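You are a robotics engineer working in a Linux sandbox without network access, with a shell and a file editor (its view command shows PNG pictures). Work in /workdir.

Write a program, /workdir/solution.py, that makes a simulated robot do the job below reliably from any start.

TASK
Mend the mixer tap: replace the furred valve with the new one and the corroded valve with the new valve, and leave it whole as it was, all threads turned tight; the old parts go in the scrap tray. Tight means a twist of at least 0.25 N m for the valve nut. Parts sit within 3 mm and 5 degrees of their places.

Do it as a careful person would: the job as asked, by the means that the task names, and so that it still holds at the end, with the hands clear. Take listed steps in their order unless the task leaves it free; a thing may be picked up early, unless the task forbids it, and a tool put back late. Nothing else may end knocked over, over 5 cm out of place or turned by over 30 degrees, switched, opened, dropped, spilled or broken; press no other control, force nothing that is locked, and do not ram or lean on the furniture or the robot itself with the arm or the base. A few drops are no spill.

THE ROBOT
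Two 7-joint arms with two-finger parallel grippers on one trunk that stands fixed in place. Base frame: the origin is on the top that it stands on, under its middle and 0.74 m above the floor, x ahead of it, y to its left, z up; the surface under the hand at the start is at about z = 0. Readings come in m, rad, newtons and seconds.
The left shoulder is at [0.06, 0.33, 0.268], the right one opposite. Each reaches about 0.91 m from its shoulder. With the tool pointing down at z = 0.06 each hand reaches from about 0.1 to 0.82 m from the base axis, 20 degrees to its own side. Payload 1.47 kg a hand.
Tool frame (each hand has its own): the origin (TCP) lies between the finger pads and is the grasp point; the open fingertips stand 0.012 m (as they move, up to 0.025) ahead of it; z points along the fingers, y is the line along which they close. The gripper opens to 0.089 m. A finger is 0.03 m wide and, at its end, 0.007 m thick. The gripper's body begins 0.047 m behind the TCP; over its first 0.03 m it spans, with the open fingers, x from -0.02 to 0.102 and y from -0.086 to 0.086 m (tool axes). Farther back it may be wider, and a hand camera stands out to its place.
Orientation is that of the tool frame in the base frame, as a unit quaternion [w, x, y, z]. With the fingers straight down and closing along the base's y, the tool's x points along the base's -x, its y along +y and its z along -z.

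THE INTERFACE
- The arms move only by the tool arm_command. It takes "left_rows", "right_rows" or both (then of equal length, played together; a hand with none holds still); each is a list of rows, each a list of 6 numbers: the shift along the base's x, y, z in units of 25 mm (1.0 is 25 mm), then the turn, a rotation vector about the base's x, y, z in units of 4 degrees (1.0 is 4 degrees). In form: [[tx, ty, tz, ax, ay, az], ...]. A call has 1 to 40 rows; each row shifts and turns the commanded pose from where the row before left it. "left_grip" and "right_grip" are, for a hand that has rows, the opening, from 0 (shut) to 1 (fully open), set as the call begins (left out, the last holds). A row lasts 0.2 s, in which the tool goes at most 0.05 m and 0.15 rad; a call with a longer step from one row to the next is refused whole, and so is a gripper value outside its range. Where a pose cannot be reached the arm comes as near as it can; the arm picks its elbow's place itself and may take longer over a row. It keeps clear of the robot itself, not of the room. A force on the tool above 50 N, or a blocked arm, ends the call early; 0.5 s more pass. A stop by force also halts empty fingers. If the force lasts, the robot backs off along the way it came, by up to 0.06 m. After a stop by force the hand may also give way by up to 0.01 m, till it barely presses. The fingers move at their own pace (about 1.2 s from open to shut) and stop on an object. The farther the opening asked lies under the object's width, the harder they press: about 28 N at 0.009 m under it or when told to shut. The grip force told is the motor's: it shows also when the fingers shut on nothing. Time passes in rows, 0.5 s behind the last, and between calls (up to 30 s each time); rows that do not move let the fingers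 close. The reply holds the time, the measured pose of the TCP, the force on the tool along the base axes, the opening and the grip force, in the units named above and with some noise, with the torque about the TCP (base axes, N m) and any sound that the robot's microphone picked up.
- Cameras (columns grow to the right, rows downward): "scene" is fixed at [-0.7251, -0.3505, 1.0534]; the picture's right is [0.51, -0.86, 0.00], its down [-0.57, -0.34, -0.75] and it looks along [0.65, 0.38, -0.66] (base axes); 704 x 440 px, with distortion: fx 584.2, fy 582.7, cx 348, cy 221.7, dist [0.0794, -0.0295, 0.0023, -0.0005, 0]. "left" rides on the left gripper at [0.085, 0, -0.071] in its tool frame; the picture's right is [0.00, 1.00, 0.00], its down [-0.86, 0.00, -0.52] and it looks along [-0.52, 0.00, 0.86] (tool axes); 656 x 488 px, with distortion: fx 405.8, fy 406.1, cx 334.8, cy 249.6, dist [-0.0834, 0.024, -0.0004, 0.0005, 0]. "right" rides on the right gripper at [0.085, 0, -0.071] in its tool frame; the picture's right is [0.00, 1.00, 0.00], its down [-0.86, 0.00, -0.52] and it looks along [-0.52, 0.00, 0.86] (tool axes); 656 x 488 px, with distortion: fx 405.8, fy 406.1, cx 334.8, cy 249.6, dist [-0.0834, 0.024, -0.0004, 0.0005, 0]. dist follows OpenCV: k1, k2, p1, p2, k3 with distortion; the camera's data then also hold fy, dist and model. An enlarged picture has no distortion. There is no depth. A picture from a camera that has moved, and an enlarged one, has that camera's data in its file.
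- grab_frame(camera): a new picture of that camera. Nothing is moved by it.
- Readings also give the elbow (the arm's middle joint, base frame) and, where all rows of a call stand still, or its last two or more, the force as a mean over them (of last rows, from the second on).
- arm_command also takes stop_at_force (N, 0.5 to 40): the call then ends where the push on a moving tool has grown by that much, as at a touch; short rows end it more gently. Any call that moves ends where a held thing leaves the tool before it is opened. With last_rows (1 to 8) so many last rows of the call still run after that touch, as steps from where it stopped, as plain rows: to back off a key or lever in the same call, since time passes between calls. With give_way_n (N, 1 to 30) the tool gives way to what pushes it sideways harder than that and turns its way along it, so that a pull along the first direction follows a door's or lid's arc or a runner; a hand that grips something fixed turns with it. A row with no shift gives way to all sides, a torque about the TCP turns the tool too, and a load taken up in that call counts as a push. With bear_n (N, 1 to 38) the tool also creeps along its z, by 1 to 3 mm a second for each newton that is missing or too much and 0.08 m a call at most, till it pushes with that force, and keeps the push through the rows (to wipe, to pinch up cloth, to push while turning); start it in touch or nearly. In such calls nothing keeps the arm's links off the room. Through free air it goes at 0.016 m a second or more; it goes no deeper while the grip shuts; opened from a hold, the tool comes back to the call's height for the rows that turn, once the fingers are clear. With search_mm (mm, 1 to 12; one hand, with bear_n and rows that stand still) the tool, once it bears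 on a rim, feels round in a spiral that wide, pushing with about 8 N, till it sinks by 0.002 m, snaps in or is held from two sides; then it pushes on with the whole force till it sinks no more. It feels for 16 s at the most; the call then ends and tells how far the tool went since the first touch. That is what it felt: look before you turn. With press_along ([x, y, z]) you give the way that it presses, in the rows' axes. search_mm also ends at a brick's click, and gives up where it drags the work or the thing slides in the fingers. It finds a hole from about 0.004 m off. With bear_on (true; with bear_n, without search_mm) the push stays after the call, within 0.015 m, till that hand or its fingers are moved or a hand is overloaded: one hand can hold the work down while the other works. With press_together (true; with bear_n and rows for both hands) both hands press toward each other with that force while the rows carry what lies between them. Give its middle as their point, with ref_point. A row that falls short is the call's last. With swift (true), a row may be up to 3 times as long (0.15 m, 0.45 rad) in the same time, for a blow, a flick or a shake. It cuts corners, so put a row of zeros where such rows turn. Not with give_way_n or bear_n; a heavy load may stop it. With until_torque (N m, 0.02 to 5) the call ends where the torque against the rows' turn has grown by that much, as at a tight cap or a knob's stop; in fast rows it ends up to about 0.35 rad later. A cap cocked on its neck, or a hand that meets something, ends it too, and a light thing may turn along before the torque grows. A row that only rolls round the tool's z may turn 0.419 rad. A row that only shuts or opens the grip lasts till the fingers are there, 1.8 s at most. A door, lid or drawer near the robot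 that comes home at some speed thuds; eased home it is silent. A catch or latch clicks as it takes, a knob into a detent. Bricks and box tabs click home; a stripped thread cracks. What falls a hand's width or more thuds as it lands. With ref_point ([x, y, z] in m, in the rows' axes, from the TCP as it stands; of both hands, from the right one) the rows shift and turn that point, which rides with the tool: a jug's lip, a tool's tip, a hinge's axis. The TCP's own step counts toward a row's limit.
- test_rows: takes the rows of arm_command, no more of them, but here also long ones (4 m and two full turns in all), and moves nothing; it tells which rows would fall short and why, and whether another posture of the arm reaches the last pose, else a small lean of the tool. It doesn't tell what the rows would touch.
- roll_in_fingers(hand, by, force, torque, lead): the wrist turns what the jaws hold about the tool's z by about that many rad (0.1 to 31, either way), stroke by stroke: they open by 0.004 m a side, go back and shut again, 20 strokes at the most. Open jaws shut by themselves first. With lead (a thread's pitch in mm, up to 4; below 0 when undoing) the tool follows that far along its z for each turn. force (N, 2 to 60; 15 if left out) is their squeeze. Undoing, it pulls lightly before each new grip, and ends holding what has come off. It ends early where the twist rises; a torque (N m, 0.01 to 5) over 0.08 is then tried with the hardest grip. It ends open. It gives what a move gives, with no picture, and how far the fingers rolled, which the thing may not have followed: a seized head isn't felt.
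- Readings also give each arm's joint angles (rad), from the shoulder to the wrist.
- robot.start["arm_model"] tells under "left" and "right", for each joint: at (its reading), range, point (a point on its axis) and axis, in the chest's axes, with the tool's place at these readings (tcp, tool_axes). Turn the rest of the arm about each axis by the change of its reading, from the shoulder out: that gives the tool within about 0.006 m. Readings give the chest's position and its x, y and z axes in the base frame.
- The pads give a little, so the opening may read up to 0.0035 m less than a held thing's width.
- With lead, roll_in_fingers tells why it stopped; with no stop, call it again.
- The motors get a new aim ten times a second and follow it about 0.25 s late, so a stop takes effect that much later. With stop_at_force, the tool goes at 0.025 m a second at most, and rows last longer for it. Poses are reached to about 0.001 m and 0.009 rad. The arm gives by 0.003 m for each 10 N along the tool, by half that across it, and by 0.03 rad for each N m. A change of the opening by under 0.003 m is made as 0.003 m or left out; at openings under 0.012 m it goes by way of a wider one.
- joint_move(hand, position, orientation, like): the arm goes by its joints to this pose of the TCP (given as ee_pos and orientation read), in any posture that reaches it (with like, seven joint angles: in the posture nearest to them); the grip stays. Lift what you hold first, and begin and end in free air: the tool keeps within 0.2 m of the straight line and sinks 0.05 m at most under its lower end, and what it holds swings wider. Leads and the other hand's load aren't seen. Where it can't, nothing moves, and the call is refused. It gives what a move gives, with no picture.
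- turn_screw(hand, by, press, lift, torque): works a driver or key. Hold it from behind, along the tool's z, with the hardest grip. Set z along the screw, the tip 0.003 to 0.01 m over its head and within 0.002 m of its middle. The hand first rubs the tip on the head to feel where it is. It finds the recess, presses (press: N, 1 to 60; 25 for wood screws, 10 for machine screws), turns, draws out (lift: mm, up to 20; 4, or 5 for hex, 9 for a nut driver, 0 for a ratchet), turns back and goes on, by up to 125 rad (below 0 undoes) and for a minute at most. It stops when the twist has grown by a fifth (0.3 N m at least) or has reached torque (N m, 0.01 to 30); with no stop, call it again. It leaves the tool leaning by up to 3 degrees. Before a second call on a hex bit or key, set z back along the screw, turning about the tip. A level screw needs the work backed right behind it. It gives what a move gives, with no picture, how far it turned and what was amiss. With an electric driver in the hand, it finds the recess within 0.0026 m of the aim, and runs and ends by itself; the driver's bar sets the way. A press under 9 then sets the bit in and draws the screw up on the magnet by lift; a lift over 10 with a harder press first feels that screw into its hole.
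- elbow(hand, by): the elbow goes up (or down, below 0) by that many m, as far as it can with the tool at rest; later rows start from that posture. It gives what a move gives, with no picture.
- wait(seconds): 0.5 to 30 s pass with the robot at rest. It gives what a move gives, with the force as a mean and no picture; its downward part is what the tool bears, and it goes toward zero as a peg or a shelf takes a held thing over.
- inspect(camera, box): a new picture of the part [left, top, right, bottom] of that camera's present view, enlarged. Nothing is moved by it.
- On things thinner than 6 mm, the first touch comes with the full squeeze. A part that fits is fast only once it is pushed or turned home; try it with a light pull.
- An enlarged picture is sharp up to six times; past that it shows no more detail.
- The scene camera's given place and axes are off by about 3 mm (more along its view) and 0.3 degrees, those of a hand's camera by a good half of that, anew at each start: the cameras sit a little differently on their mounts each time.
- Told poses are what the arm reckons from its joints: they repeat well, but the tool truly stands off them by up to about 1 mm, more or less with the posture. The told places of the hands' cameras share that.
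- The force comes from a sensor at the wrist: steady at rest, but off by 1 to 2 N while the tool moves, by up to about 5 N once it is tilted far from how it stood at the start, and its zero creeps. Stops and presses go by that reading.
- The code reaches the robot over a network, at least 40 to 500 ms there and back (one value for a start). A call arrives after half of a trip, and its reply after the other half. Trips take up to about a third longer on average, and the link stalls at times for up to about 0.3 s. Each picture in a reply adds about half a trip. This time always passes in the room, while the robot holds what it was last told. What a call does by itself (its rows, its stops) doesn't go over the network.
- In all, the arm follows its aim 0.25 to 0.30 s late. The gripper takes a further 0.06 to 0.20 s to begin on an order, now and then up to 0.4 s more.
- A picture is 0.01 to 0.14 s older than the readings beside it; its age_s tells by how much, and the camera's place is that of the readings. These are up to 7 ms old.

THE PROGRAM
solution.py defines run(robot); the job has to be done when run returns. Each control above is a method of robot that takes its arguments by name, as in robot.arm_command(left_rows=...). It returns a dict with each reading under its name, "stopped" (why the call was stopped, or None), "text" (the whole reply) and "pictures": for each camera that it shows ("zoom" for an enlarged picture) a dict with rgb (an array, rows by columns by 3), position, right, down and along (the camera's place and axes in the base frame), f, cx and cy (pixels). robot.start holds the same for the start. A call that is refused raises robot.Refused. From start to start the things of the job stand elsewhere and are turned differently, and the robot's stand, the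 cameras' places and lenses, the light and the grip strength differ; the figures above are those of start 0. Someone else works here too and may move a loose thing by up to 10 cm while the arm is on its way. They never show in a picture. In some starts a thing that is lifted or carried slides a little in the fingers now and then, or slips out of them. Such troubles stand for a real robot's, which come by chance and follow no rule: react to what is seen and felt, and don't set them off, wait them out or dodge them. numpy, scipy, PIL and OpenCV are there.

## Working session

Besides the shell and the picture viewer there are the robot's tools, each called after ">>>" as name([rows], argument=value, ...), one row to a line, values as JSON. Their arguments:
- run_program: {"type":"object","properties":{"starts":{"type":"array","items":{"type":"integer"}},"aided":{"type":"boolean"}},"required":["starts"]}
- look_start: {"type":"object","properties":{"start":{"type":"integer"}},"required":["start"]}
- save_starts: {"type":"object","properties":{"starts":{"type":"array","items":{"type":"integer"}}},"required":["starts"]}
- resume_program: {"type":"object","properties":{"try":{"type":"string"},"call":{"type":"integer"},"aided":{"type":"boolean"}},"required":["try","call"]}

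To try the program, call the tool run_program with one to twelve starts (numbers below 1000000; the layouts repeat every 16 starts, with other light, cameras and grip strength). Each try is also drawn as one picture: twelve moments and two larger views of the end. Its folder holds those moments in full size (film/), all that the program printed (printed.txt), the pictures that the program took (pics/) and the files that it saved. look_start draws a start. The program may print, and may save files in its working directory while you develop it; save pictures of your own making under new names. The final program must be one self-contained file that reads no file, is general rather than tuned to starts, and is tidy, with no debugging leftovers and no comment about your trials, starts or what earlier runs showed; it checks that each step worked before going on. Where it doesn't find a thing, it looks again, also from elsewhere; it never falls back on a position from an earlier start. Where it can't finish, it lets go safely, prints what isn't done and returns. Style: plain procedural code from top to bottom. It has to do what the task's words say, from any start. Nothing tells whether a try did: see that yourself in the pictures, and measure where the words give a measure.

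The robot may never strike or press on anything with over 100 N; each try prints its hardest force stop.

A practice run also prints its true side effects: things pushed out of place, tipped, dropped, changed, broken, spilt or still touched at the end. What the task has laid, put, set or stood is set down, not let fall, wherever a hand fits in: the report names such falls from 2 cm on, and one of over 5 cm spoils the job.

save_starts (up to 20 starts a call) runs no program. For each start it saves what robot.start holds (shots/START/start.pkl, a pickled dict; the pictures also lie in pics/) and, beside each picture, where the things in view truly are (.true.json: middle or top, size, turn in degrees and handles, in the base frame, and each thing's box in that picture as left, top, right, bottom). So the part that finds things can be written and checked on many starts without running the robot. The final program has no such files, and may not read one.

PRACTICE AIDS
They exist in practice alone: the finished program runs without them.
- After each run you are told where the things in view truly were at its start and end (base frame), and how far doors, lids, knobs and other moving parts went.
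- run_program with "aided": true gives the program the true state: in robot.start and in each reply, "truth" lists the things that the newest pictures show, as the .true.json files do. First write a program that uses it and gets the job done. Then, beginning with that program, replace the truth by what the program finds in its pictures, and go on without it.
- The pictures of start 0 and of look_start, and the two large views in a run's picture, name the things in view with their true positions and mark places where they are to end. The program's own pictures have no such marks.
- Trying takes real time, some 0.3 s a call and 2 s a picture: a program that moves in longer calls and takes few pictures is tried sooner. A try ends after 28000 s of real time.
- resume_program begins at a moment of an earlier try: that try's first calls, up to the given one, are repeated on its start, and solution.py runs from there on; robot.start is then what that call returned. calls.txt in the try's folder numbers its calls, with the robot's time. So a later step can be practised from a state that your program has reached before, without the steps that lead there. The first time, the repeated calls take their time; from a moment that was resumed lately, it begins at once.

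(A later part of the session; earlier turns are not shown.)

```bash
cd /workdir && sed -n 1,420p src/40_task.py
```

```text
# ---------------------------------------------------------------- choosing a grip

def hovering(kind, poses):
    """From here the camera has the top of a part in the middle of its picture."""
    return backed(poses, HOVER + length(kind) - KINDS[kind]['holds'][0][1] - 0.025)


def lifted(kind, spot, poses):
    """Straight up, until a part is clear of the column or of the tray's rim."""
    return shifted(poses, max(0.045, KINDS[kind]['clear'] - spot[2] if spot[2] > 0.08 else 0) * UP)


def all_yaws():
    return WORLD['tap_yaw'] + np.arange(24) * np.pi / 12


def grip_yaws(part, hold):
    """A head is held by its flats, a part on end anyhow, and one that lies across its axis or by its ends."""
    if hold == ENDS:
        return bearing(part['axis']) + np.array([-1, 1]) * np.pi / 2
    if part['yaw'] is not None:
        return part['yaw'] + np.arange(8) * np.pi / 4
    if abs(part['axis'][2]) > 0.97:
        return all_yaws()
    return bearing(part['axis']) + np.add.outer([0, np.pi], [0, -0.18, 0.18, -0.36, 0.36]).ravel()


def grip_poses(part, yaws, pitch=0.0, hold=0, offset=0.0):
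    """Poses whose pads begin at a hold's place along the part, and stay off what it rests on."""
    poses = np.column_stack([np.zeros((len(yaws), 3)), yaws, np.full(len(yaws), pitch)])
    axes = tool_axes(poses)
    along = KINDS[part['kind']]['holds'][hold][1] + np.abs(part['axis'] @ axes) @ PAD_HALF
    pads = middle(part) + 0.55 * girth(part['kind']) * UP if hold == ENDS else part['foot'] + np.outer(along, part['axis'])
    pads = pads + offset * heading(poses[:, 3])
    pads[:, 2] = np.maximum(pads[:, 2], base(part)[2] + 0.002 + np.abs(axes[:, 2]) @ PAD_HALF)
    return backed(shifted(poses, pads), PAD_MIDDLE)


def stances(hand, kind, spot, poses, hold=0, least=CLEAR):
    """(cost, pose) for the poses at a spot that leave the hand room, also lifted and drawn back; the best first."""
    sight = [(*(CAMERA * share + (1 - share) * HOVER * UP), 0.004) for share in (0.2, 0.4, 0.6)]
    above = clearances(hand, hovering(kind, poses), jaw_gap(kind, hold), sight, spare=spot)
    cost = (cramp(clearances(hand, poses, jaw_gap(kind, hold), spare=spot), least)
            + cramp(clearances(hand, lifted(kind, spot, poses), jaw_gap(kind, hold), spare=spot), least)
            + cramp(above[:, len(sight):], least) + cramp(above[:, :len(sight)], -1)
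            + 0.05 * np.abs(twist(hand, poses)) + 0.03 * np.abs(twist(hand, poses) - twist(hand, here(hand)))
            + np.where(np.abs(twist(hand, poses)) < MAX_TWIST, 3 * np.abs(poses[:, 4]), np.inf))
    return [(cost[i], poses[i]) for i in np.argsort(cost) if cost[i] < np.inf]


def varied(options, count, spread=0.7):
    """The first few (cost, pose) whose yaws are well apart."""
    chosen = []
    for cost, pose in options:
        if len(chosen) < count and all(abs(wrap(pose[3] - other[3])) > spread for _, other in chosen):
            chosen.append((cost, pose))
    return chosen


def upright_stances(hand, kind, spot, pitch=0.0):
    return stances(hand, kind, spot, grip_poses(standing(kind, spot), all_yaws(), pitch))


def least_cost(hand, kind, spot, pitch=0.0):
    return min((cost for cost, _ in upright_stances(hand, kind, spot, pitch)), default=np.inf)


def release_pitch(lean):
    """The pitch at which a part that leans so in the jaws is set down, and its quarter turns from upright then."""
    if abs(lean[1]) > 0.7:
        return 0.0, 1
    upright = np.arctan2(lean[0], -lean[2])
    for quarters in (0, 1, -1, 2, -2):
        if RELEASE_PITCHES[0] < upright - quarters * np.pi / 2 < RELEASE_PITCHES[1]:
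            return upright - quarters * np.pi / 2, abs(quarters)


def misfit(part, pose, hold):
    """The cost of jaws that are askew to a part, or that take a head by other flats than before."""
    other_flats = part['yaw'] is not None and part['place'] == 'bench' and np.cos(pose[3] - part['yaw'] - part['skew']) < 0.9
    return 3 * other_flats + 20 * (hold != ENDS) * (part['axis'] @ tool_axes(pose)[:, 1]) ** 2


def grips(part, needs, most_stops=3, least=CLEAR, margin=12):
    """Ways to take a part, the best first.

    `needs` gives the cost of delivering it for each (hand, pitch) that can. A grip's `stops` tells how often
    the part has to be set down and taken anew before it is upright in such a grip.
    """
    kind, found = part['kind'], []
    holds = list(np.roll(range(len(KINDS[kind]['holds'])), not is_upright(part))) + [ENDS] * int(abs(part['axis'][2]) < 0.5)
    styles = [(3 * rank + 400 * abs(offset), pitch, hold, offset)
              for pitch in PITCHES for rank, hold in enumerate(holds) for offset in (0, -0.008, 0.008)]
    for awkward, pitch, hold, offset in sorted(styles, key=lambda style: style[0] + 3 * abs(style[1])):
        if awkward + 3 * abs(pitch) > min((grip['cost'] for grip in found), default=np.inf) + margin:
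            break
        plain = is_upright(part) and not awkward and part['place'] != 'loose'
        for hand in HANDS:
            poses = grip_poses(part, grip_yaws(part, hold), pitch, hold, offset)
            options = [(c + misfit(part, pose, hold), pose) for c, pose in stances(hand, kind, base(part), poses, hold, least)]
            for cost, pose in varied(sorted(options, key=lambda option: option[0]), 2):
                stops = 1 + (hold == ENDS) + release_pitch(part['axis'] @ tool_axes(pose))[1]
                stops = 0 if plain and (hand, pitch) in needs else stops
                cost += awkward + (7 * stops if stops else needs[hand, pitch] - min(needs.values()))
                cost += 3 * len(part['misses'][1:]) * WORLD['dice'].random()
                if stops <= most_stops:
                    found.append(dict(cost=cost, stops=stops, hand=hand, yaw=pose[3], style=(pitch, hold, offset)))
    return sorted(found, key=lambda grip: grip['cost'])


# ---------------------------------------------------------------- taking and setting down

def feel_down(hand, goal, force):
    """Move to the goal, slowly at the end, until something is met. Returns how far short it stopped."""
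    short = np.inf
    for _ in range(4):
        start = here(hand)
        way = max(np.linalg.norm(goal[:3] - start[:3]), 1e-6)
        marks = np.r_[np.arange(way - 0.005, 0.014, -0.005), np.arange(min(way - 0.001, 0.014), 0, -0.0012), 0] / way
        poses = shifted(np.tile(goal, (len(marks), 1)), marks[:, None] * (start[:3] - goal[:3]))
        stopped = play(hand, rows_through(hand, poses), stop_at_force=force)['stopped']
        before, short = short, np.linalg.norm(goal[:3] - here(hand)[:3])
        if not stopped or short < 0.009 or before - short < 0.0015:
            break
    return short


def note_hold(hand, part, hold=0):
    """Note where the part's middle is, and how it leans, in the tool's axes. The jaws have centred it."""
    axes = orientation(hand).as_matrix()
    part.update(place='hand', hold=hold, grasp=(middle(part) - here(hand)[:3]) @ axes * [1, 0, 1],
                lean=unit(part['axis'] @ axes * ([0, 1, 0] if hold == ENDS else [1, 0, 1])), misses=[])
    if part['yaw'] is not None:
        part['skew'] = round((here(hand)[3] - part['yaw']) / (np.pi / 4)) * np.pi / 4
    WORLD['held'][hand] = part


def close_on(hand, part, pose, hold):
    """Move onto a part and shut the jaws. Raises Lost where they do not find it.

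    Leaning pads may well catch an upright part by another of its holds.
    """
    start, widths = here(hand), np.array([width for width, _ in KINDS[part['kind']]['holds']] + [length(part['kind'])])
    widths = widths[:ENDS] if is_upright(part) and pose[4] else widths[hold]
    if feel_down(hand, pose, 6) < 0.003:
        settle(hand, pose)
        if np.abs(set_jaws(hand, 0) - widths).min() < 0.004:
            return note_hold(hand, part, hold)
        set_jaws(hand, jaw_gap(part['kind'], hold))
    straight(hand, start)
    raise missed(part, middle(part), 'was not between the fingers')


def look_again(hand, part):
    """Correct a part's place from close by. Returns the picture; raises Lost where it does not show the part."""
    picture = snap(hand)
    foot, score = fit_place(picture, part, 0.025)
    if score < GOOD_FIT:
        raise missed(part, middle(part), 'is not where it was')
    part['foot'] = foot
    if part['kind'] == 'head' and is_upright(part):
        yaw = flat_yaw(picture, part, part['yaw'] or here(hand)[3] - part['skew'])
        if part['yaw'] is None or abs(yaw - part['yaw']) > 0.05:
            part['yaw'] = yaw
    return picture


def go_over(part, needs, most_stops):
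    """Hover over a part with open jaws. Returns the grip that this prepares."""
    for least in (CLEAR, CLEAR, SNUG):
        for grip in (grips(part, needs, most_stops, least) or grips(part, needs, 3, least))[:8]:
            kind, pose = part['kind'], grip_poses(part, [grip['yaw']], *grip['style'])[0]
            onward = [pose, lifted(kind, base(part), pose)]
            if travel(grip['hand'], hovering(kind, pose), jaw_gap(kind, grip['style'][1]), then=onward):
                return grip
        map_round(base(part))
    raise Trouble('the %s cannot be reached' % part['name'])


def pick_up(part, needs, most_stops=3):
    """Take a part from the column, or from where a last look shows it, and lift it. Returns the grip."""
    on_column = part['place'] in ('tap', 'loose')
    for _ in range(3):
        grip, foot, yaw = go_over(part, needs, most_stops), part['foot'], part['yaw']
        if not on_column:
            look_again(grip['hand'], part)
        if apart(foot, part['foot']) < 0.005 and yaw == part['yaw']:
            break
    hand, kind, spot = grip['hand'], part['kind'], base(part)
    pose = grip_poses(part, [grip['yaw']], *grip['style'])[0]
    if not on_column:
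        straight(hand, hovering(kind, pose))
    close_on(hand, part, pose, grip['style'][1])
    if on_column and (straight(hand, shifted(pose, 0.021 * UP), step=0.002)['stopped'] or reading(hand, 'force')[2] < -20):
        del WORLD['held'][hand]
        raise Trouble('the %s does not come off' % part['name'])
    straight(hand, lifted(kind, spot, pose), step=0.012)
    return grip


def placings(hand, spot, yaws=None):
    """(cost, pose) for setting the held part on a spot, the best first."""
    part, yaws = WORLD['held'][hand], all_yaws() if yaws is None else yaws
    pitch, quarters = release_pitch(part['lean'])
    centre = spot + (girth(part['kind']) if quarters == 1 else length(part['kind']) / 2) * UP
    poses = np.column_stack([np.tile(centre, (len(yaws), 1)), yaws, np.full(len(yaws), pitch)])
    return stances(hand, part['kind'], spot, shifted(poses, -tool_axes(poses) @ part['grasp']), part['hold'])


def as_set(part, pose, place, height):
    """The held part as it will rest when it is let go at this pose."""
    axes = tool_axes(pose)
    axis = axes @ part['lean']
    axis = UP * np.sign(axis[2]) if abs(axis[2]) > 0.7 else heading(bearing(axis))
    resting = dict(part, place=place, axis=axis, foot=pose[:3] + axes @ part['grasp'] - axis * length(part['kind']) / 2,
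                   yaw=pose[3] - part['skew'] if part['kind'] == 'head' and axis[2] > 0 else None)
    return dict(resting, foot=resting['foot'] + (height - base(resting)[2]) * UP)


def let_go(hand, place, height):
    """Open the jaws on a part that rests at this height, and draw back."""
    part = WORLD['held'].pop(hand)
    part.update(as_set(part, here(hand), place, height))
    set_jaws(hand, jaw_gap(part['kind'], part['hold']))
    straight(hand, hovering(part['kind'], here(hand)))


def carry_over(hand, spot, yaws=None):
    """Bring the held part over a spot. Returns the pose that will set it there, or None."""
    for _, pose in varied(placings(hand, spot, yaws), 3):
        if travel(hand, lifted(WORLD['held'][hand]['kind'], spot, pose), then=[pose]):
            return pose
    return None


def set_down(hand, pose, place, height):
    """Lower the held part until it stands, and let go. False, with the part lifted again, where the spot is taken."""
    above = here(hand)
    if feel_down(hand, shifted(pose, -0.005 * UP), 3) > 0.017:
        straight(hand, above)
        return False
    let_go(hand, place, height)
    return True


def free_spots(hand, takers):
    """Bare places on the bench, near the work, that this hand and one of the takers reach with ease."""
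    spots = map_points()[(WORLD['bare'] > 0.04) & on_bench(map_points(), 0.08)]
    room = room_gap(spots + 0.005 * UP)
    stretch = {h: np.maximum(np.abs(apart(spots, SHOULDER[h]) - 0.48) - 0.18, 0) for h in HANDS}
    cost = (0.3 * apart(spots, here(hand)) + 0.7 * apart(spots, WORLD['column']['axis']) + 3 * np.maximum(0.1 - room, 0)
            + sum(3 * np.maximum(0.26 - apart(spots, post), 0) for post in (*SHOULDER.values(), -0.05 * heading(0.0)))
            + 2 * stretch[hand] + 2 * np.min([stretch[h] for h in takers], 0) + np.where(room > 0.05, 0, np.inf))
    while cost.min(initial=np.inf) < np.inf:
        yield cost.min(), spots[cost.argmin()]
        cost[apart(spots, spots[cost.argmin()]) < 0.05] = np.inf


def park(hand, needs, most_stops=0):
    """Set the held part on a bare place from which it can go on with so many stops at most."""
    part = WORLD['held'][hand]
    spots = list(islice(free_spots(hand, {taker for taker, _ in needs}), 40))
    for some in (spots[:8], spots[8:24], spots[24:]):
        plans = []
        for distance, spot in some:
            for cost, pose in varied(placings(hand, spot), 1 if release_pitch(part['lean'])[1] != 1 else 4):
                onward = grips(as_set(part, pose, 'bench', 0.0), needs, most_stops, margin=0)
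                if onward:
                    plans.append((10 * distance + cost + onward[0]['cost'], spot, pose))
        for _, spot, pose in sorted(plans, key=lambda plan: plan[0])[:6]:
            above = lifted(part['kind'], spot, pose)
            if (travel(hand, backed(pose, 0.11 + length(part['kind'])), then=[above, pose])
                    and bare_reach(snap(hand), spot[None, None])[0, 0] > 0.02):
                straight(hand, above)
                if set_down(hand, pose, 'bench', 0.0):
                    return
    raise Trouble('there is no free place for the %s' % part['name'])


def take(part, needs):
    """Get a part upright into a grip that can deliver it, by way of the bench if need be. Returns that grip."""
    most_stops = 3
    for _ in range(6):
        grip = pick_up(part, needs, most_stops)
        if grip['stops'] == 0:
            return grip
        most_stops = grip['stops'] - 1
        park(grip['hand'], needs, most_stops)
    raise Trouble('no grip will do for the %s' % part['name'])


# ---------------------------------------------------------------- finding a part again

def ground_height(points, kind):
    """The height of what a part of this kind would rest on at these points. Only a nut has room on the tap's body."""
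    u, w = tap_coordinates(points)
    on_board = (np.abs(u) < BOARD_SIZE[0] / 2) & (np.abs(w) < BOARD_SIZE[1] / 2)
    on_body = (np.abs(u) < COLUMN_PITCH / 2) & (np.abs(w) < BODY_RADIUS) & (kind == 'nut')
    on_column = apart(points, WORLD['column']['axis']) < 0.02
    return np.select([on_column, on_body, on_board, over_tray(points)],
                     [KINDS[kind]['seat'], BODY_HEIGHT, BOARD_SIZE[2], TRAY_FLOOR])


def with_clues(picture, part, point):
    """A picture with its edges, and with the share round each pixel of the colours that set a part off from wood."""
    r, g, b = np.moveaxis(np.log(cv2.GaussianBlur(picture['rgb'], (0, 0), 1.2) + 8), -1, 0)
    tint, least = (g - b, 0.25) if part['kind'] == 'nut' else (g - r, 0.1)
    mask = tint > least + np.median(np.r_[tint[wood_mask(picture) & ~colour_mask(picture, 'red')], 0])
    size = 0.009 * picture['f'] / np.linalg.norm(point - picture['position'])
    cap = colour_mask(picture, part['colour']) if part['kind'] == 'head' else np.zeros_like(mask)
    cap &= cv2.GaussianBlur(np.float32(cap), (0, 0), 2.5 * size) < 0.22
    if part['kind'] == 'valve':
        mask &= (ndimage.distance_transform_edt(~colour_mask(picture, 'blue')) < size) == (part['name'] == 'new valve')
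    return dict(picture, share=cv2.GaussianBlur(np.float32(mask | cap), (0, 0), size),
                cap=cv2.GaussianBlur(np.float32(cap), (0, 0), 0.4 * size),
                rough=edge_field(picture['rgb'], size / 5), fine=edge_field(picture['rgb'], 0.5 + size / 17))


def resemblance(pictures, kind, feet, axes, edges):
    """For each foot and axis, how well a part suits the pictures. Its top counts extra: it tells the ends apart."""
    scores, shape = np.zeros(len(feet)), KINDS[kind]['shape']
    for picture in pictures:
        share, cap = (sample(picture[clue], project(picture, feet + along * axes)[None])[0]
                      for clue, along in (('share', CORE), ('cap', length(kind))))
        facing, some = (unit(picture['position'] - feet) * axes).sum(1), share >= min(0.15, share.max())
        whole, top = (match(picture, picture[edges], pieces, feet[some], axes[some]) for pieces in (shape, shape[-1:]))
        scores[some] += np.minimum(share[some] / 0.3, 1) * np.where(facing[some] > 0.3, 0.8 * whole + 0.25 * top, whole)
        scores += 0.3 * cap * (facing > -0.2)
    return scores / len(pictures)


def rough_fits(pictures, kind, spot, lifts=(0,), tilts=(0, 14, 27, 90, 180)):
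    """(score, foot, axis) of the best fit round a spot for each way that a part may rest, the best first."""
    spots = spot * [1, 1, 0] + grid(0.015, 0.003)
    spots = np.vstack([spots + (ground_height(spots, kind) + lift)[:, None] * UP for lift in lifts])
    fits = []
    for axis in [np.cos(tilt) * UP + np.sin(tilt) * heading(yaw) for tilt in np.radians(tilts)
                 for yaw in np.linspace(0, 2 * np.pi, 1 + int(23.5 * np.sin(tilt)), endpoint=False)]:
        feet = spots - CORE * axis * [1, 1, 0] - base(standing(kind, 0 * UP, axis=axis))[2] * UP
        scores = resemblance(pictures, kind, feet, np.tile(axis, (len(feet), 1)), 'rough')
        fits.append((scores.max(), feet[scores.argmax()], axis))
    return sorted(fits, key=lambda fit: -fit[0])


def fit_freely(pictures, kind, foot, axis):
    """Shift and tilt a part until it suits all pictures best. Returns (score, foot, axis)."""
    for size, edges in zip((3, 3, 3, 1.5, 1.5, 1, 0.5, 0.3), ['rough'] * 4 + ['fine'] * 4):
        change = size * WORLD['dice'].normal(0, 1, (2, 300, 3)) * np.linspace(0, 1, 300)[:, None] ** 0.5
        axes = unit(axis + 0.06 * change[1])
        feet = foot + 0.001 * change[0] + CORE * (axis - axes)
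        scores = resemblance(pictures, kind, feet, axes, edges)
        foot, axis = feet[scores.argmax()], axes[scores.argmax()]
    return scores.max(), foot, axis


def sightings(picture, kind):
    """(score, spot) for the lone patches of a part's colour where the picture should show the ground, the best first."""
    spots = map_points() + (ground_height(map_points(), kind) + CORE)[..., None] * UP
    seen = (apart(spots, picture['position']) < 0.4) & on_bench(spots)
    seen[seen] = in_sight(picture, spots[seen], room_gap)
    share = sample(picture['share'], project(picture, spots)) * seen
    contrast = share - 1.5 * ndimage.uniform_filter(share, 11) / (ndimage.uniform_filter(np.float32(seen), 11) + 0.01)
    found = []
    while contrast.max() > 0.15 and len(found) < 10:
        spot = spots.reshape(-1, 3)[contrast.argmax()]
        score, foot, axis = fit_freely([picture], kind, *rough_fits([picture], kind, spot)[0][1:])
        found.append((score * contrast.max(), foot + CORE * axis))
        contrast[apart(spots, spot) < 0.03] = 0
    return sorted(found, key=lambda sighting: -sighting[0])


def at_rest(part, foot, axis):
    """A part as it rests, given a fit. None where the fit has it in the air, in the ground or in its twin's place."""
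    part = dict(part, foot=foot, axis=axis, yaw=part['yaw'] if axis[2] > 0.94 else None)
    kind, centre = part['kind'], middle(part)
    over_ground = base(part)[2] - ground_height(foot + CORE * axis, kind)
    if apart(centre, WORLD['column']['axis']) < 0.02:
        return dict(part, place='loose') if -0.006 < over_ground < 0.045 else None
    twins = [other for other in WORLD['parts'] if other['kind'] == kind and other['place'] != 'lost']
    if not -0.007 < over_ground < 0.025 or any(apart(middle(twin), centre) < 0.02 for twin in twins):
        return None
    axis = UP * np.sign(axis[2]) if abs(axis[2]) > 0.94 else heading(bearing(axis)) if abs(axis[2]) < 0.26 else axis
    part.update(axis=axis, foot=centre - axis * length(kind) / 2)
    if over_ground < 0.007:
        part['foot'] += (ground_height(foot + CORE * axis, kind) - base(part)[2]) * UP
    return dict(part, place='bench')


def identify(pictures, part, spot):
    """(score, part as it would rest) for the fits at a spot. One inside another thing counts for less."""
    pictures = [with_clues(picture, part, spot) for picture in pictures]
    rough = rough_fits(pictures, part['kind'], spot, np.arange(0, 0.04, 0.007) if spot[2] > 0.09 else (0, 0.016))
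    opposite = min(rough, key=lambda fit: fit[2] @ rough[0][2])
    leaning = rough_fits(pictures, part['kind'], spot, tilts=(50, 72, 108, 130, 155))
    fits = [fit_freely(pictures, part['kind'], foot, axis) for _, foot, axis in rough[:8] + leaning[:3] + [opposite]]
    cores = [foot + CORE * axis + grid(0.006, 0.006) for _, foot, axis in fits]
    inside = [room_gap(core, WORLD['column']['axis']).max() < 0.003 for core in cores]
    return [(score - 0.2 * within, resting) for (score, foot, axis), within in zip(fits, inside)
            for resting in [at_rest(part, foot, axis)] if resting]


def search(part, places, least):
    """Look at each place, and from two more sides at what may be the part. After each, yield the fits so far."""
    column, eyes, tried, fits = WORLD['column']['axis'], [], [], []
    for place in places:
        picture = view(place, 0.4, [eye for at, eye in eyes if apart(at, place) < 0.1], WORLD['dice'].random() * (least < 0.2))
        if picture is None:
            continue
        eyes.append((place, picture['position']))
        update_map([picture])
        suspects = [spot for score, spot in sightings(with_clues(picture, part, place), part['kind']) if score > least]
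        suspects += [seat_point(WORLD['column'], part['kind']) + CORE * UP] * int(apart(place, column) < 0.08)
        for spot in [spot for spot in suspects if all(apart(spot, other) > 0.02 for other in tried)][:3]:
            tried.append(spot)
            pictures = [picture]
            for _ in range(2):
                pictures += filter(None, [view(spot, 0.22, [other['position'] for other in pictures], 0.5)])
            fits += identify(pictures, part, spot) if len(pictures) > 1 else []
```

```bash
cd /workdir && sed -n 420,820p src/40_task.py
```

```text
            fits += identify(pictures, part, spot) if len(pictures) > 1 else []
            yield fits
        yield fits


def seek(part):
    """Find a part again: by touch if it may have fallen onto the column, else round where it was, else anywhere.

    The longer the search goes on, the poorer a fit it accepts.
    """
    kind, column, misses = part['kind'], WORLD['column']['axis'], part['misses']
    if len(misses) < 3 and apart(misses[0], column) < 0.06 and apart(misses[-1], column) < 0.06:
        rest = KINDS[kind]['seat'] + THREAD_PITCH * THREAD_TURNS * (kind == 'nut')
        return part.update(place='loose', foot=column + rest * UP, axis=UP, yaw=WORLD['tap_yaw'] if kind == 'head' else None)
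    bench = [tap_point(u, w) for u in (-0.5, -0.25, 0, 0.25, 0.5) for w in (-0.16, 0.1, 0.36)]
    places = [misses[-1], misses[0], misses[0]] + sorted(bench, key=lambda place: apart(place, misses[0]))
    for count, fits in enumerate(chain(search(part, places, 0.3), search(part, places, 0.1))):
        for score, resting in sorted(fits, key=lambda fit: -fit[0]):
            if score > max(0.65 - 0.03 * count, GOOD_FIT) and sum(apart(base(resting), miss) < 0.02 for miss in misses) < 4:
                return part.update(resting)
    raise Trouble('the %s was not found again' % part['name'])


def persist(step, *arguments):
    """Do a step; whenever it loses a part, find that part and do the step again."""
    for _ in range(15):
        try:
            for part in WORLD['parts']:
                if part['place'] == 'lost':
                    seek(part)
            return step(*arguments)
        except Lost as loss:
            print(loss)
    raise Trouble('parts keep getting lost')


# ---------------------------------------------------------------- work at a column

def seat_point(column, kind):
    return column['axis'] + KINDS[kind]['seat'] * UP


def turning_yaws(hand, column):
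    """The longest run of yaws, in rising order, through which the hand can turn the nut."""
    yaws = bearing(column['axis'] - SHOULDER[hand]) + np.linspace(-1, 1, 29) * (MAX_TWIST - 0.3)
    poses = grip_poses(standing('nut', seat_point(column, 'nut')), yaws)
    cost = cramp(clearances(hand, poses, jaw_gap('nut'), spare=column['axis']))
    labels, count = ndimage.label(cost < cost.min() + 0.8)
    return max((yaws[labels == label] for label in range(1, count + 1)), key=len, default=yaws[:0])


def stroke_yaws(hand, column):
    """With the hand at the nut: send the other arm away, and keep the turning yaws that the robot can follow."""
    yaws = turning_yaws(hand, column)
    poses = grip_poses(column['nut'], yaws)
    make_room(hand, poses, 0.2)
    now = np.abs(twist(hand, poses) - twist(hand, here(hand))).argmin()
    first = next((i for i in range(now) if in_reach(hand, poses[i:now + 1][::-1])), now)
    last = next((i for i in range(len(yaws) - 1, now, -1) if in_reach(hand, poses[now:i + 1])), now)
    if last - first < 2:
        raise Trouble('there is no room to turn the nut')
    return yaws[first:last + 1]


def hand_cost(hand, column):
    """How little room a hand has for the work at a column."""
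    room = sum(least_cost(hand, kind, seat_point(column, kind)) for kind in ('head', 'nut', 'valve'))
    stroke = max(len(turning_yaws(hand, column)) - 3, 1e-3)
    return room + 12 / stroke + 3 * abs(apart(column['axis'], SHOULDER[hand]) - 0.4)


def measure_column(hand, column):
    """See the cap from several sides: that gives the column's axis and the camera's error."""
    head, seen = column['head'], []
    options = varied(upright_stances(hand, 'head', head['foot']), 4, 1.2)
    poses = [pose for index, (cost, pose) in enumerate(options) if index < 2 or cost < options[0][0] + 1]
    for pose in sorted(poses, key=lambda pose: twist(hand, pose) * np.sign(-twist(hand, here(hand)) or 1)):
        if travel(hand, hovering('head', pose), jaw_gap('head')):
            foot, score = fit_place(snap(hand), head, 0.012)
            if score > GOOD_FIT:
                seen.append((complex(*foot[:2]), np.exp(1j * here(hand)[3])))
    if len(seen) < 2:
        return False
    feet, sides = np.array(seen).T
    terms = np.vstack([np.column_stack([np.ones(len(sides)), sides]), [0, 0.15]])
    axis, error = np.linalg.lstsq(terms, np.r_[feet, 0], rcond=None)[0]
    WORLD['camera_error'][hand] += [error.real, -error.imag, 0]
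    column['axis'] = np.array([axis.real, axis.imag, 0])
    for kind in KINDS:
        column[kind]['foot'] = seat_point(column, kind)
    return True


def turn(hand, angle, step, rise=0.0, after=(), **options):
    """Turn the tool about the upright. Returns the reply and the angle that it turned."""
    before, count = twist(hand, here(hand)), int(abs(angle) / step) + 1
    reply = play(hand, [row(rise / count * UP, angle / count * UP)] * count + list(after), **options)
    return reply, twist(hand, here(hand)) - before


def regrip_nut(hand, column, yaw, turns_up):
    """Let go of the nut, turn back to this yaw and take it again."""
    width = KINDS['nut']['holds'][0][0]
    set_jaws(hand, width + 0.008)
    column['nut']['foot'] = seat_point(column, 'nut') + THREAD_PITCH * np.clip(turns_up, 0, THREAD_TURNS) * UP
    pose = grip_poses(column['nut'], [yaw])[0]
    turn(hand, twist(hand, pose) - twist(hand, here(hand)), 0.38)
    straight(hand, pose)
    if abs(set_jaws(hand, 0) - width) > 0.004:
        raise Trouble('the nut is not between the fingers')


def unscrew(hand, column):
    """Undo the nut stroke by stroke, with a light pull after each, and lift it off."""
    nut, yaws = column['nut'], turning_yaws(hand, column)
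    poses = grip_poses(nut, yaws[[len(yaws) // 2, -1, 0]])
    pose = next((pose for pose in poses if travel(hand, hovering('nut', pose), jaw_gap('nut'), then=[pose])), None)
    if pose is None or feel_down(hand, pose, 6) > 0.003:
        raise Trouble('the nut cannot be reached')
    yaws = stroke_yaws(hand, column)
    stroke = (yaws[-1] - yaws[0]) / (2 * np.pi)
    for turns in np.arange(0, 3 * THREAD_TURNS, stroke):
        regrip_nut(hand, column, yaws[0], turns)
        turn(hand, 2 * np.pi * stroke, 0.26, THREAD_PITCH * stroke)
        if not play(hand, [row(0.001 * UP)] * 10 + [STILL], stop_at_force=8)['stopped']:
            pose[3] = here(hand)[3]
            nut['foot'] = nut['foot'] + (here(hand)[2] - grip_poses(nut, yaws[:1])[0, 2]) * UP
            note_hold(hand, nut)
            straight(hand, lifted('nut', seat_point(column, 'nut'), pose), step=0.012)
            return
    raise Trouble('the nut does not come off')


def put_on(hand, column, yaws):
    """Lower the held part onto its column. False, with the part lifted again, where it does not go down."""
    name = WORLD['held'][hand]['kind']
    kind, seat = KINDS[name], seat_point(column, name)
    pose = next((pose for pose in (carry_over(hand, seat, some) for some in yaws) if pose is not None), None)
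    if pose is None:
        raise Trouble('the column cannot be reached with the %s' % name)
    home = 0.004 + THREAD_PITCH * THREAD_TURNS * (name == 'nut')
    above = shifted(pose, (kind['entry'] + 0.003 - kind['seat']) * UP)
    if feel_down(hand, above, 5) < 0.002:
        settle(hand, above)
        feel_down(hand, shifted(pose, -0.004 * UP), 8)
    for _ in range(2):
        if here(hand)[2] - pose[2] > home:
            play(hand, [STILL] * 3, bear_n=8, search_mm=5)
            feel_down(hand, np.r_[here(hand)[:2], pose[2] - 0.004, here(hand)[3:]], 8)
    if here(hand)[2] - pose[2] <= home:
        return True
    straight(hand, lifted(name, seat, np.r_[here(hand)[:2], pose[2:]]), step=0.012)
    return False


def tighten(hand, column, yaws):
    """Turn the nut on in small steps. Returns the twist that it has borne at least twice."""
    regrip_nut(hand, column, yaws[-1], 0)
    twists = [0.0]
    for _ in range(min(30, int((yaws[-1] - yaws[0]) / 0.03))):
        turn(hand, -0.03, 0.1, after=[STILL])
        twists = sorted(twists + [reading(hand, 'wrist_torque')[2]])
        if twists[-2] >= TIGHT:
            break
    return twists[-2]


def screw_down(hand, column):
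    """Run the nut down its thread and tighten it. False where it binds before it is down."""
    del WORLD['held'][hand]
    column['nut'].update(place='tap', axis=UP, foot=seat_point(column, 'nut') + THREAD_PITCH * THREAD_TURNS * UP)
    yaws = stroke_yaws(hand, column)
    stroke, turns = yaws[-1] - yaws[0], 0.0
    while turns < 3 * THREAD_TURNS:
        regrip_nut(hand, column, yaws[-1], THREAD_TURNS - turns)
        if turns < 0.5:
            reply, angle = turn(hand, -stroke, 0.26, bear_n=4)
        else:
            reply, angle = turn(hand, -stroke, 0.2, -THREAD_PITCH * stroke / (2 * np.pi), until_torque=0.15)
        turns += max(-angle / (2 * np.pi), 0.05)
        if reply['stopped'] and tighten(hand, column, yaws) >= TIGHT_ENOUGH:
            set_jaws(hand, jaw_gap('nut'))
            straight(hand, hovering('nut', here(hand)))
            return turns > THREAD_TURNS - 0.7
    raise Trouble('the nut does not get tight')


def press_cap(hand, head):
    """Press on the cap with shut fingers until the head snaps home, giving way to what pushes sideways."""
    over = np.r_[head['foot'][:2], CAP_HEIGHT + 0.037, head['yaw'] + head['skew'], 0]
    straight(hand, over)
    set_jaws(hand, 0)
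    play(hand, [row(-0.001 * UP)] * 30, stop_at_force=3)
    pushed = np.zeros(3)
    while np.linalg.norm(reading(hand, 'force')) < 43 and pushed[2] > -0.03:
        step = 0.00015 * reading(hand, 'force') * [1, 1, 0] - 0.0015 * UP
        reply = play(hand, [row(step), STILL])
        pushed = np.zeros(3) if reply['stopped'] else pushed + step
        if reply['stopped'] or 'snap' in reply['text']:
            break
    play(hand, [row((0.012 * UP - pushed) / 4)] * 4 + [STILL])


def holds_fast(hand, head):
    """Try the head with a light pull."""
    pose = grip_poses(head, [head['yaw'] + head['skew']])[0]
    set_jaws(hand, jaw_gap('head'))
    feel_down(hand, pose, 6)
    set_jaws(hand, 0)
    bare, fast = reading(hand, 'force')[2], False
    for _ in range(6):
        reply = play(hand, [row(0.0006 * UP), STILL, STILL])
        fast = bare - reading(hand, 'force')[2] > 2 and 'pop' not in reply['text']
        if fast:
            break
    set_jaws(hand, jaw_gap('head'))
    straight(hand, hovering('head', pose))
    return fast


# ---------------------------------------------------------------- the tray

def tray_spots():
    """(cost, spot) for the places on the tray's floor that are clear of what is in it."""
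    centre, yaw = WORLD['tray']
    spots = [(0.5 * (a == 0) + 0.2 * (b != 0), centre + a * heading(yaw) + b * heading(yaw + np.pi / 2) + TRAY_FLOOR * UP)
             for a in (-0.03, 0.03, 0) for b in (0, -0.018, 0.018)]
    inside = [part for part in WORLD['parts'] if part['place'] == 'tray']
    return [(cost, spot) for cost, spot in spots if all(
        apart(spot, part['foot'] + share * length(part['kind']) * part['axis']) > 0.03
        for part in inside for share in (0, 0.5, 1))]


def tray_plans(hand, pitch):
    """(cost, spot) for the places in the tray that this hand reaches at this pitch, the best first."""
    plans = [(cost + least_cost(hand, 'valve', spot, pitch), spot) for cost, spot in tray_spots()]
    return sorted((plan for plan in plans if plan[0] < np.inf), key=lambda plan: plan[0])


def over_tray(points):
    centre, yaw = WORLD['tray']
    sides = (points - centre) @ heading(yaw + np.array([0, np.pi / 2])).T
    return (np.abs(sides) < TRAY_SIZE[:2] / 2).all(-1)


def in_tray(point):
    return over_tray(point) and point[2] < 0.015


def see_tray(picture):
    """Find the tray in this picture or in others, and follow it if it has been moved. Returns that picture."""
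    centre, eyes = WORLD['tray'][0], []
    for offset in [np.zeros(3)] * 2 + list(0.15 * heading(np.arange(6) * np.pi / 3)):
        tray = picture and spot_tray(picture)
        if tray:
            WORLD['tray'] = tray
            for part in WORLD['parts']:
                if part['place'] == 'tray' and apart(tray[0], centre) > 0.015:
                    part['foot'] = part['foot'] + tray[0] - centre
            return picture
        picture = view(centre + offset, 0.38, eyes)
        eyes += [picture['position']] if picture else []
    raise Trouble('the tray was not found again')


def scrap(valve):
    """Stand an old valve in the tray. One that has fallen in is left there only if the fingers cannot get at it."""
    barred = set()
    while valve['place'] != 'tray':
        needs = {(hand, pitch): plans[0][0] for hand in HANDS for pitch in PITCHES[:-1]
                 for plans in [tray_plans(hand, pitch)] if plans and (hand, pitch) not in barred}
        if not needs:
            raise Trouble('the tray is out of reach')
        if in_tray(base(valve)) and (len(valve['misses']) > 2 or not grips(valve, needs)):
            return valve.update(place='tray')
        grip = take(valve, needs)
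        hand, pitch = grip['hand'], grip['style'][0]
        for _, spot in tray_plans(hand, pitch)[:1]:
            there = any(travel(hand, backed(pose, 0.16)) for _, pose in varied(placings(hand, spot), 2))
            see_tray(snap(hand) if there else None)
        for _, spot in tray_plans(hand, pitch)[:2]:
            pose = carry_over(hand, spot)
            if pose is not None and set_down(hand, pose, 'tray', TRAY_FLOOR):
                break
        else:
            barred.add((hand, pitch))
            park(hand, {pair: cost for pair, cost in needs.items() if pair not in barred} or needs)


def check_tray(valves):
    """See that the old valves are in the tray."""
    for valve in valves:
        scrap(valve)
    picture = see_tray(None)
    for valve in valves:
        foot, score = fit_place(picture, valve, 0.015)
        if score < 0.75 * GOOD_FIT or not in_tray(base(dict(valve, foot=foot))):
            raise missed(valve, middle(valve), 'is not seen in the tray')


# ---------------------------------------------------------------- the steps

def strip(hand, column, kind):
    """Take a part off the column and stand it on the bench."""
    part, needs = column[kind], {(hand, 0.0): 0}
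    if part['place'] == 'tap' and kind == 'nut':
        unscrew(hand, column)
        park(hand, needs)
    elif base(part)[2] > 0.03:
        grip = pick_up(part, needs)
        park(grip['hand'], needs, max(grip['stops'] - 1, 0))


def fit(hand, column, part):
    """Put a part on the column and make it fast. One that will not go on is set aside, to be looked at anew."""
    kind, needs = part['kind'], {(hand, 0.0): 0}
    take(part, needs)
    if kind == 'nut':
        yaws = turning_yaws(hand, column)
        if put_on(hand, column, [yaws[[len(yaws) // 2]], yaws]):
            if screw_down(hand, column):
                return
            unscrew(hand, column)
    elif kind == 'head':
        flats = WORLD['tap_yaw'] + part['skew'] + np.arange(8) * np.pi / 4
        if put_on(hand, column, [flats[:1], flats]):
            let_go(hand, 'tap', KINDS[kind]['seat'])
            part['foot'] = seat_point(column, kind)
            for _ in range(2):
                press_cap(hand, part)
                if holds_fast(hand, part):
                    return
            pick_up(part, needs, 0)
    elif put_on(hand, column, [None]):
        return let_go(hand, 'tap', KINDS[kind]['seat'])
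    park(hand, needs)
    raise missed(part, middle(part), 'did not go home')


def mend(column):
    """Strip one column, change its valve and build it up again."""
    WORLD['column'] = column
    hands = sorted((hand_cost(hand, column), hand) for hand in HANDS)
    hand = next((hand for cost, hand in hands if cost < 100 and measure_column(hand, column)), None)
    if hand is None:
        raise Trouble('neither hand can work at the %s column' % column['name'])
    for kind in ('head', 'shroud', 'nut'):
        persist(strip, hand, column, kind)
    persist(scrap, column['valve'])
    other = next(other for other in WORLD['columns'] if other is not column)
    new = max(spare_valves(), key=lambda valve: 1 / apart(valve['foot'], column['axis']) - 1 / apart(valve['foot'], other['axis']))
    for part in (new, column['nut'], column['shroud'], column['head']):
        persist(fit, hand, column, part)


def list_columns():
    """Note both columns and the parts that are on them."""
    for name, colour, u in (('hot', 'red', -COLUMN_PITCH / 2), ('cold', 'blue', COLUMN_PITCH / 2)):
        column = dict(name=name, axis=tap_point(u, 0))
        for kind in KINDS:
            column[kind] = standing(kind, seat_point(column, kind), name=name + ' ' + kind, place='tap', colour=colour)
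            WORLD['parts'].append(column[kind])
        column['head']['yaw'] = WORLD['tap_yaw']
        WORLD['columns'].append(column)


def stand_back(hand):
    """Set down whatever the hand has, and go up to rest."""
    if hand in WORLD['held']:
        try:
            park(hand, {(hand, 0.0): 0}, 3)
        except Lost:
            pass
        except Trouble:
            feel_down(hand, shifted(here(hand), -here(hand)[2] * UP), 3)
            WORLD['held'].pop(hand)
    if reading(hand, 'grasp_force') > 5:
        set_jaws(hand, min(float(reading(hand, 'opening')) + 0.02, FULL_OPENING))
    withdraw(hand)


def run(robot):
    WORLD.clear()
    WORLD.update(robot=robot, now=dict(robot.start), parts=[], columns=[], held={}, dice=np.random.default_rng(0),
                 camera_error={hand: np.zeros(3) for hand in HANDS})
    try:
        picture = find_tap()
        list_columns()
        survey(picture)
        for column in WORLD['columns']:
            mend(column)
        persist(check_tray, [column['valve'] for column in WORLD['columns']])
    except (Trouble, robot.Refused) as trouble:
        print('not finished:', trouble)
    for hand in HANDS:
        try:
            stand_back(hand)
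        except (Trouble, robot.Refused) as trouble:
            print('the %s hand is not clear: %s' % (hand, trouble))
```

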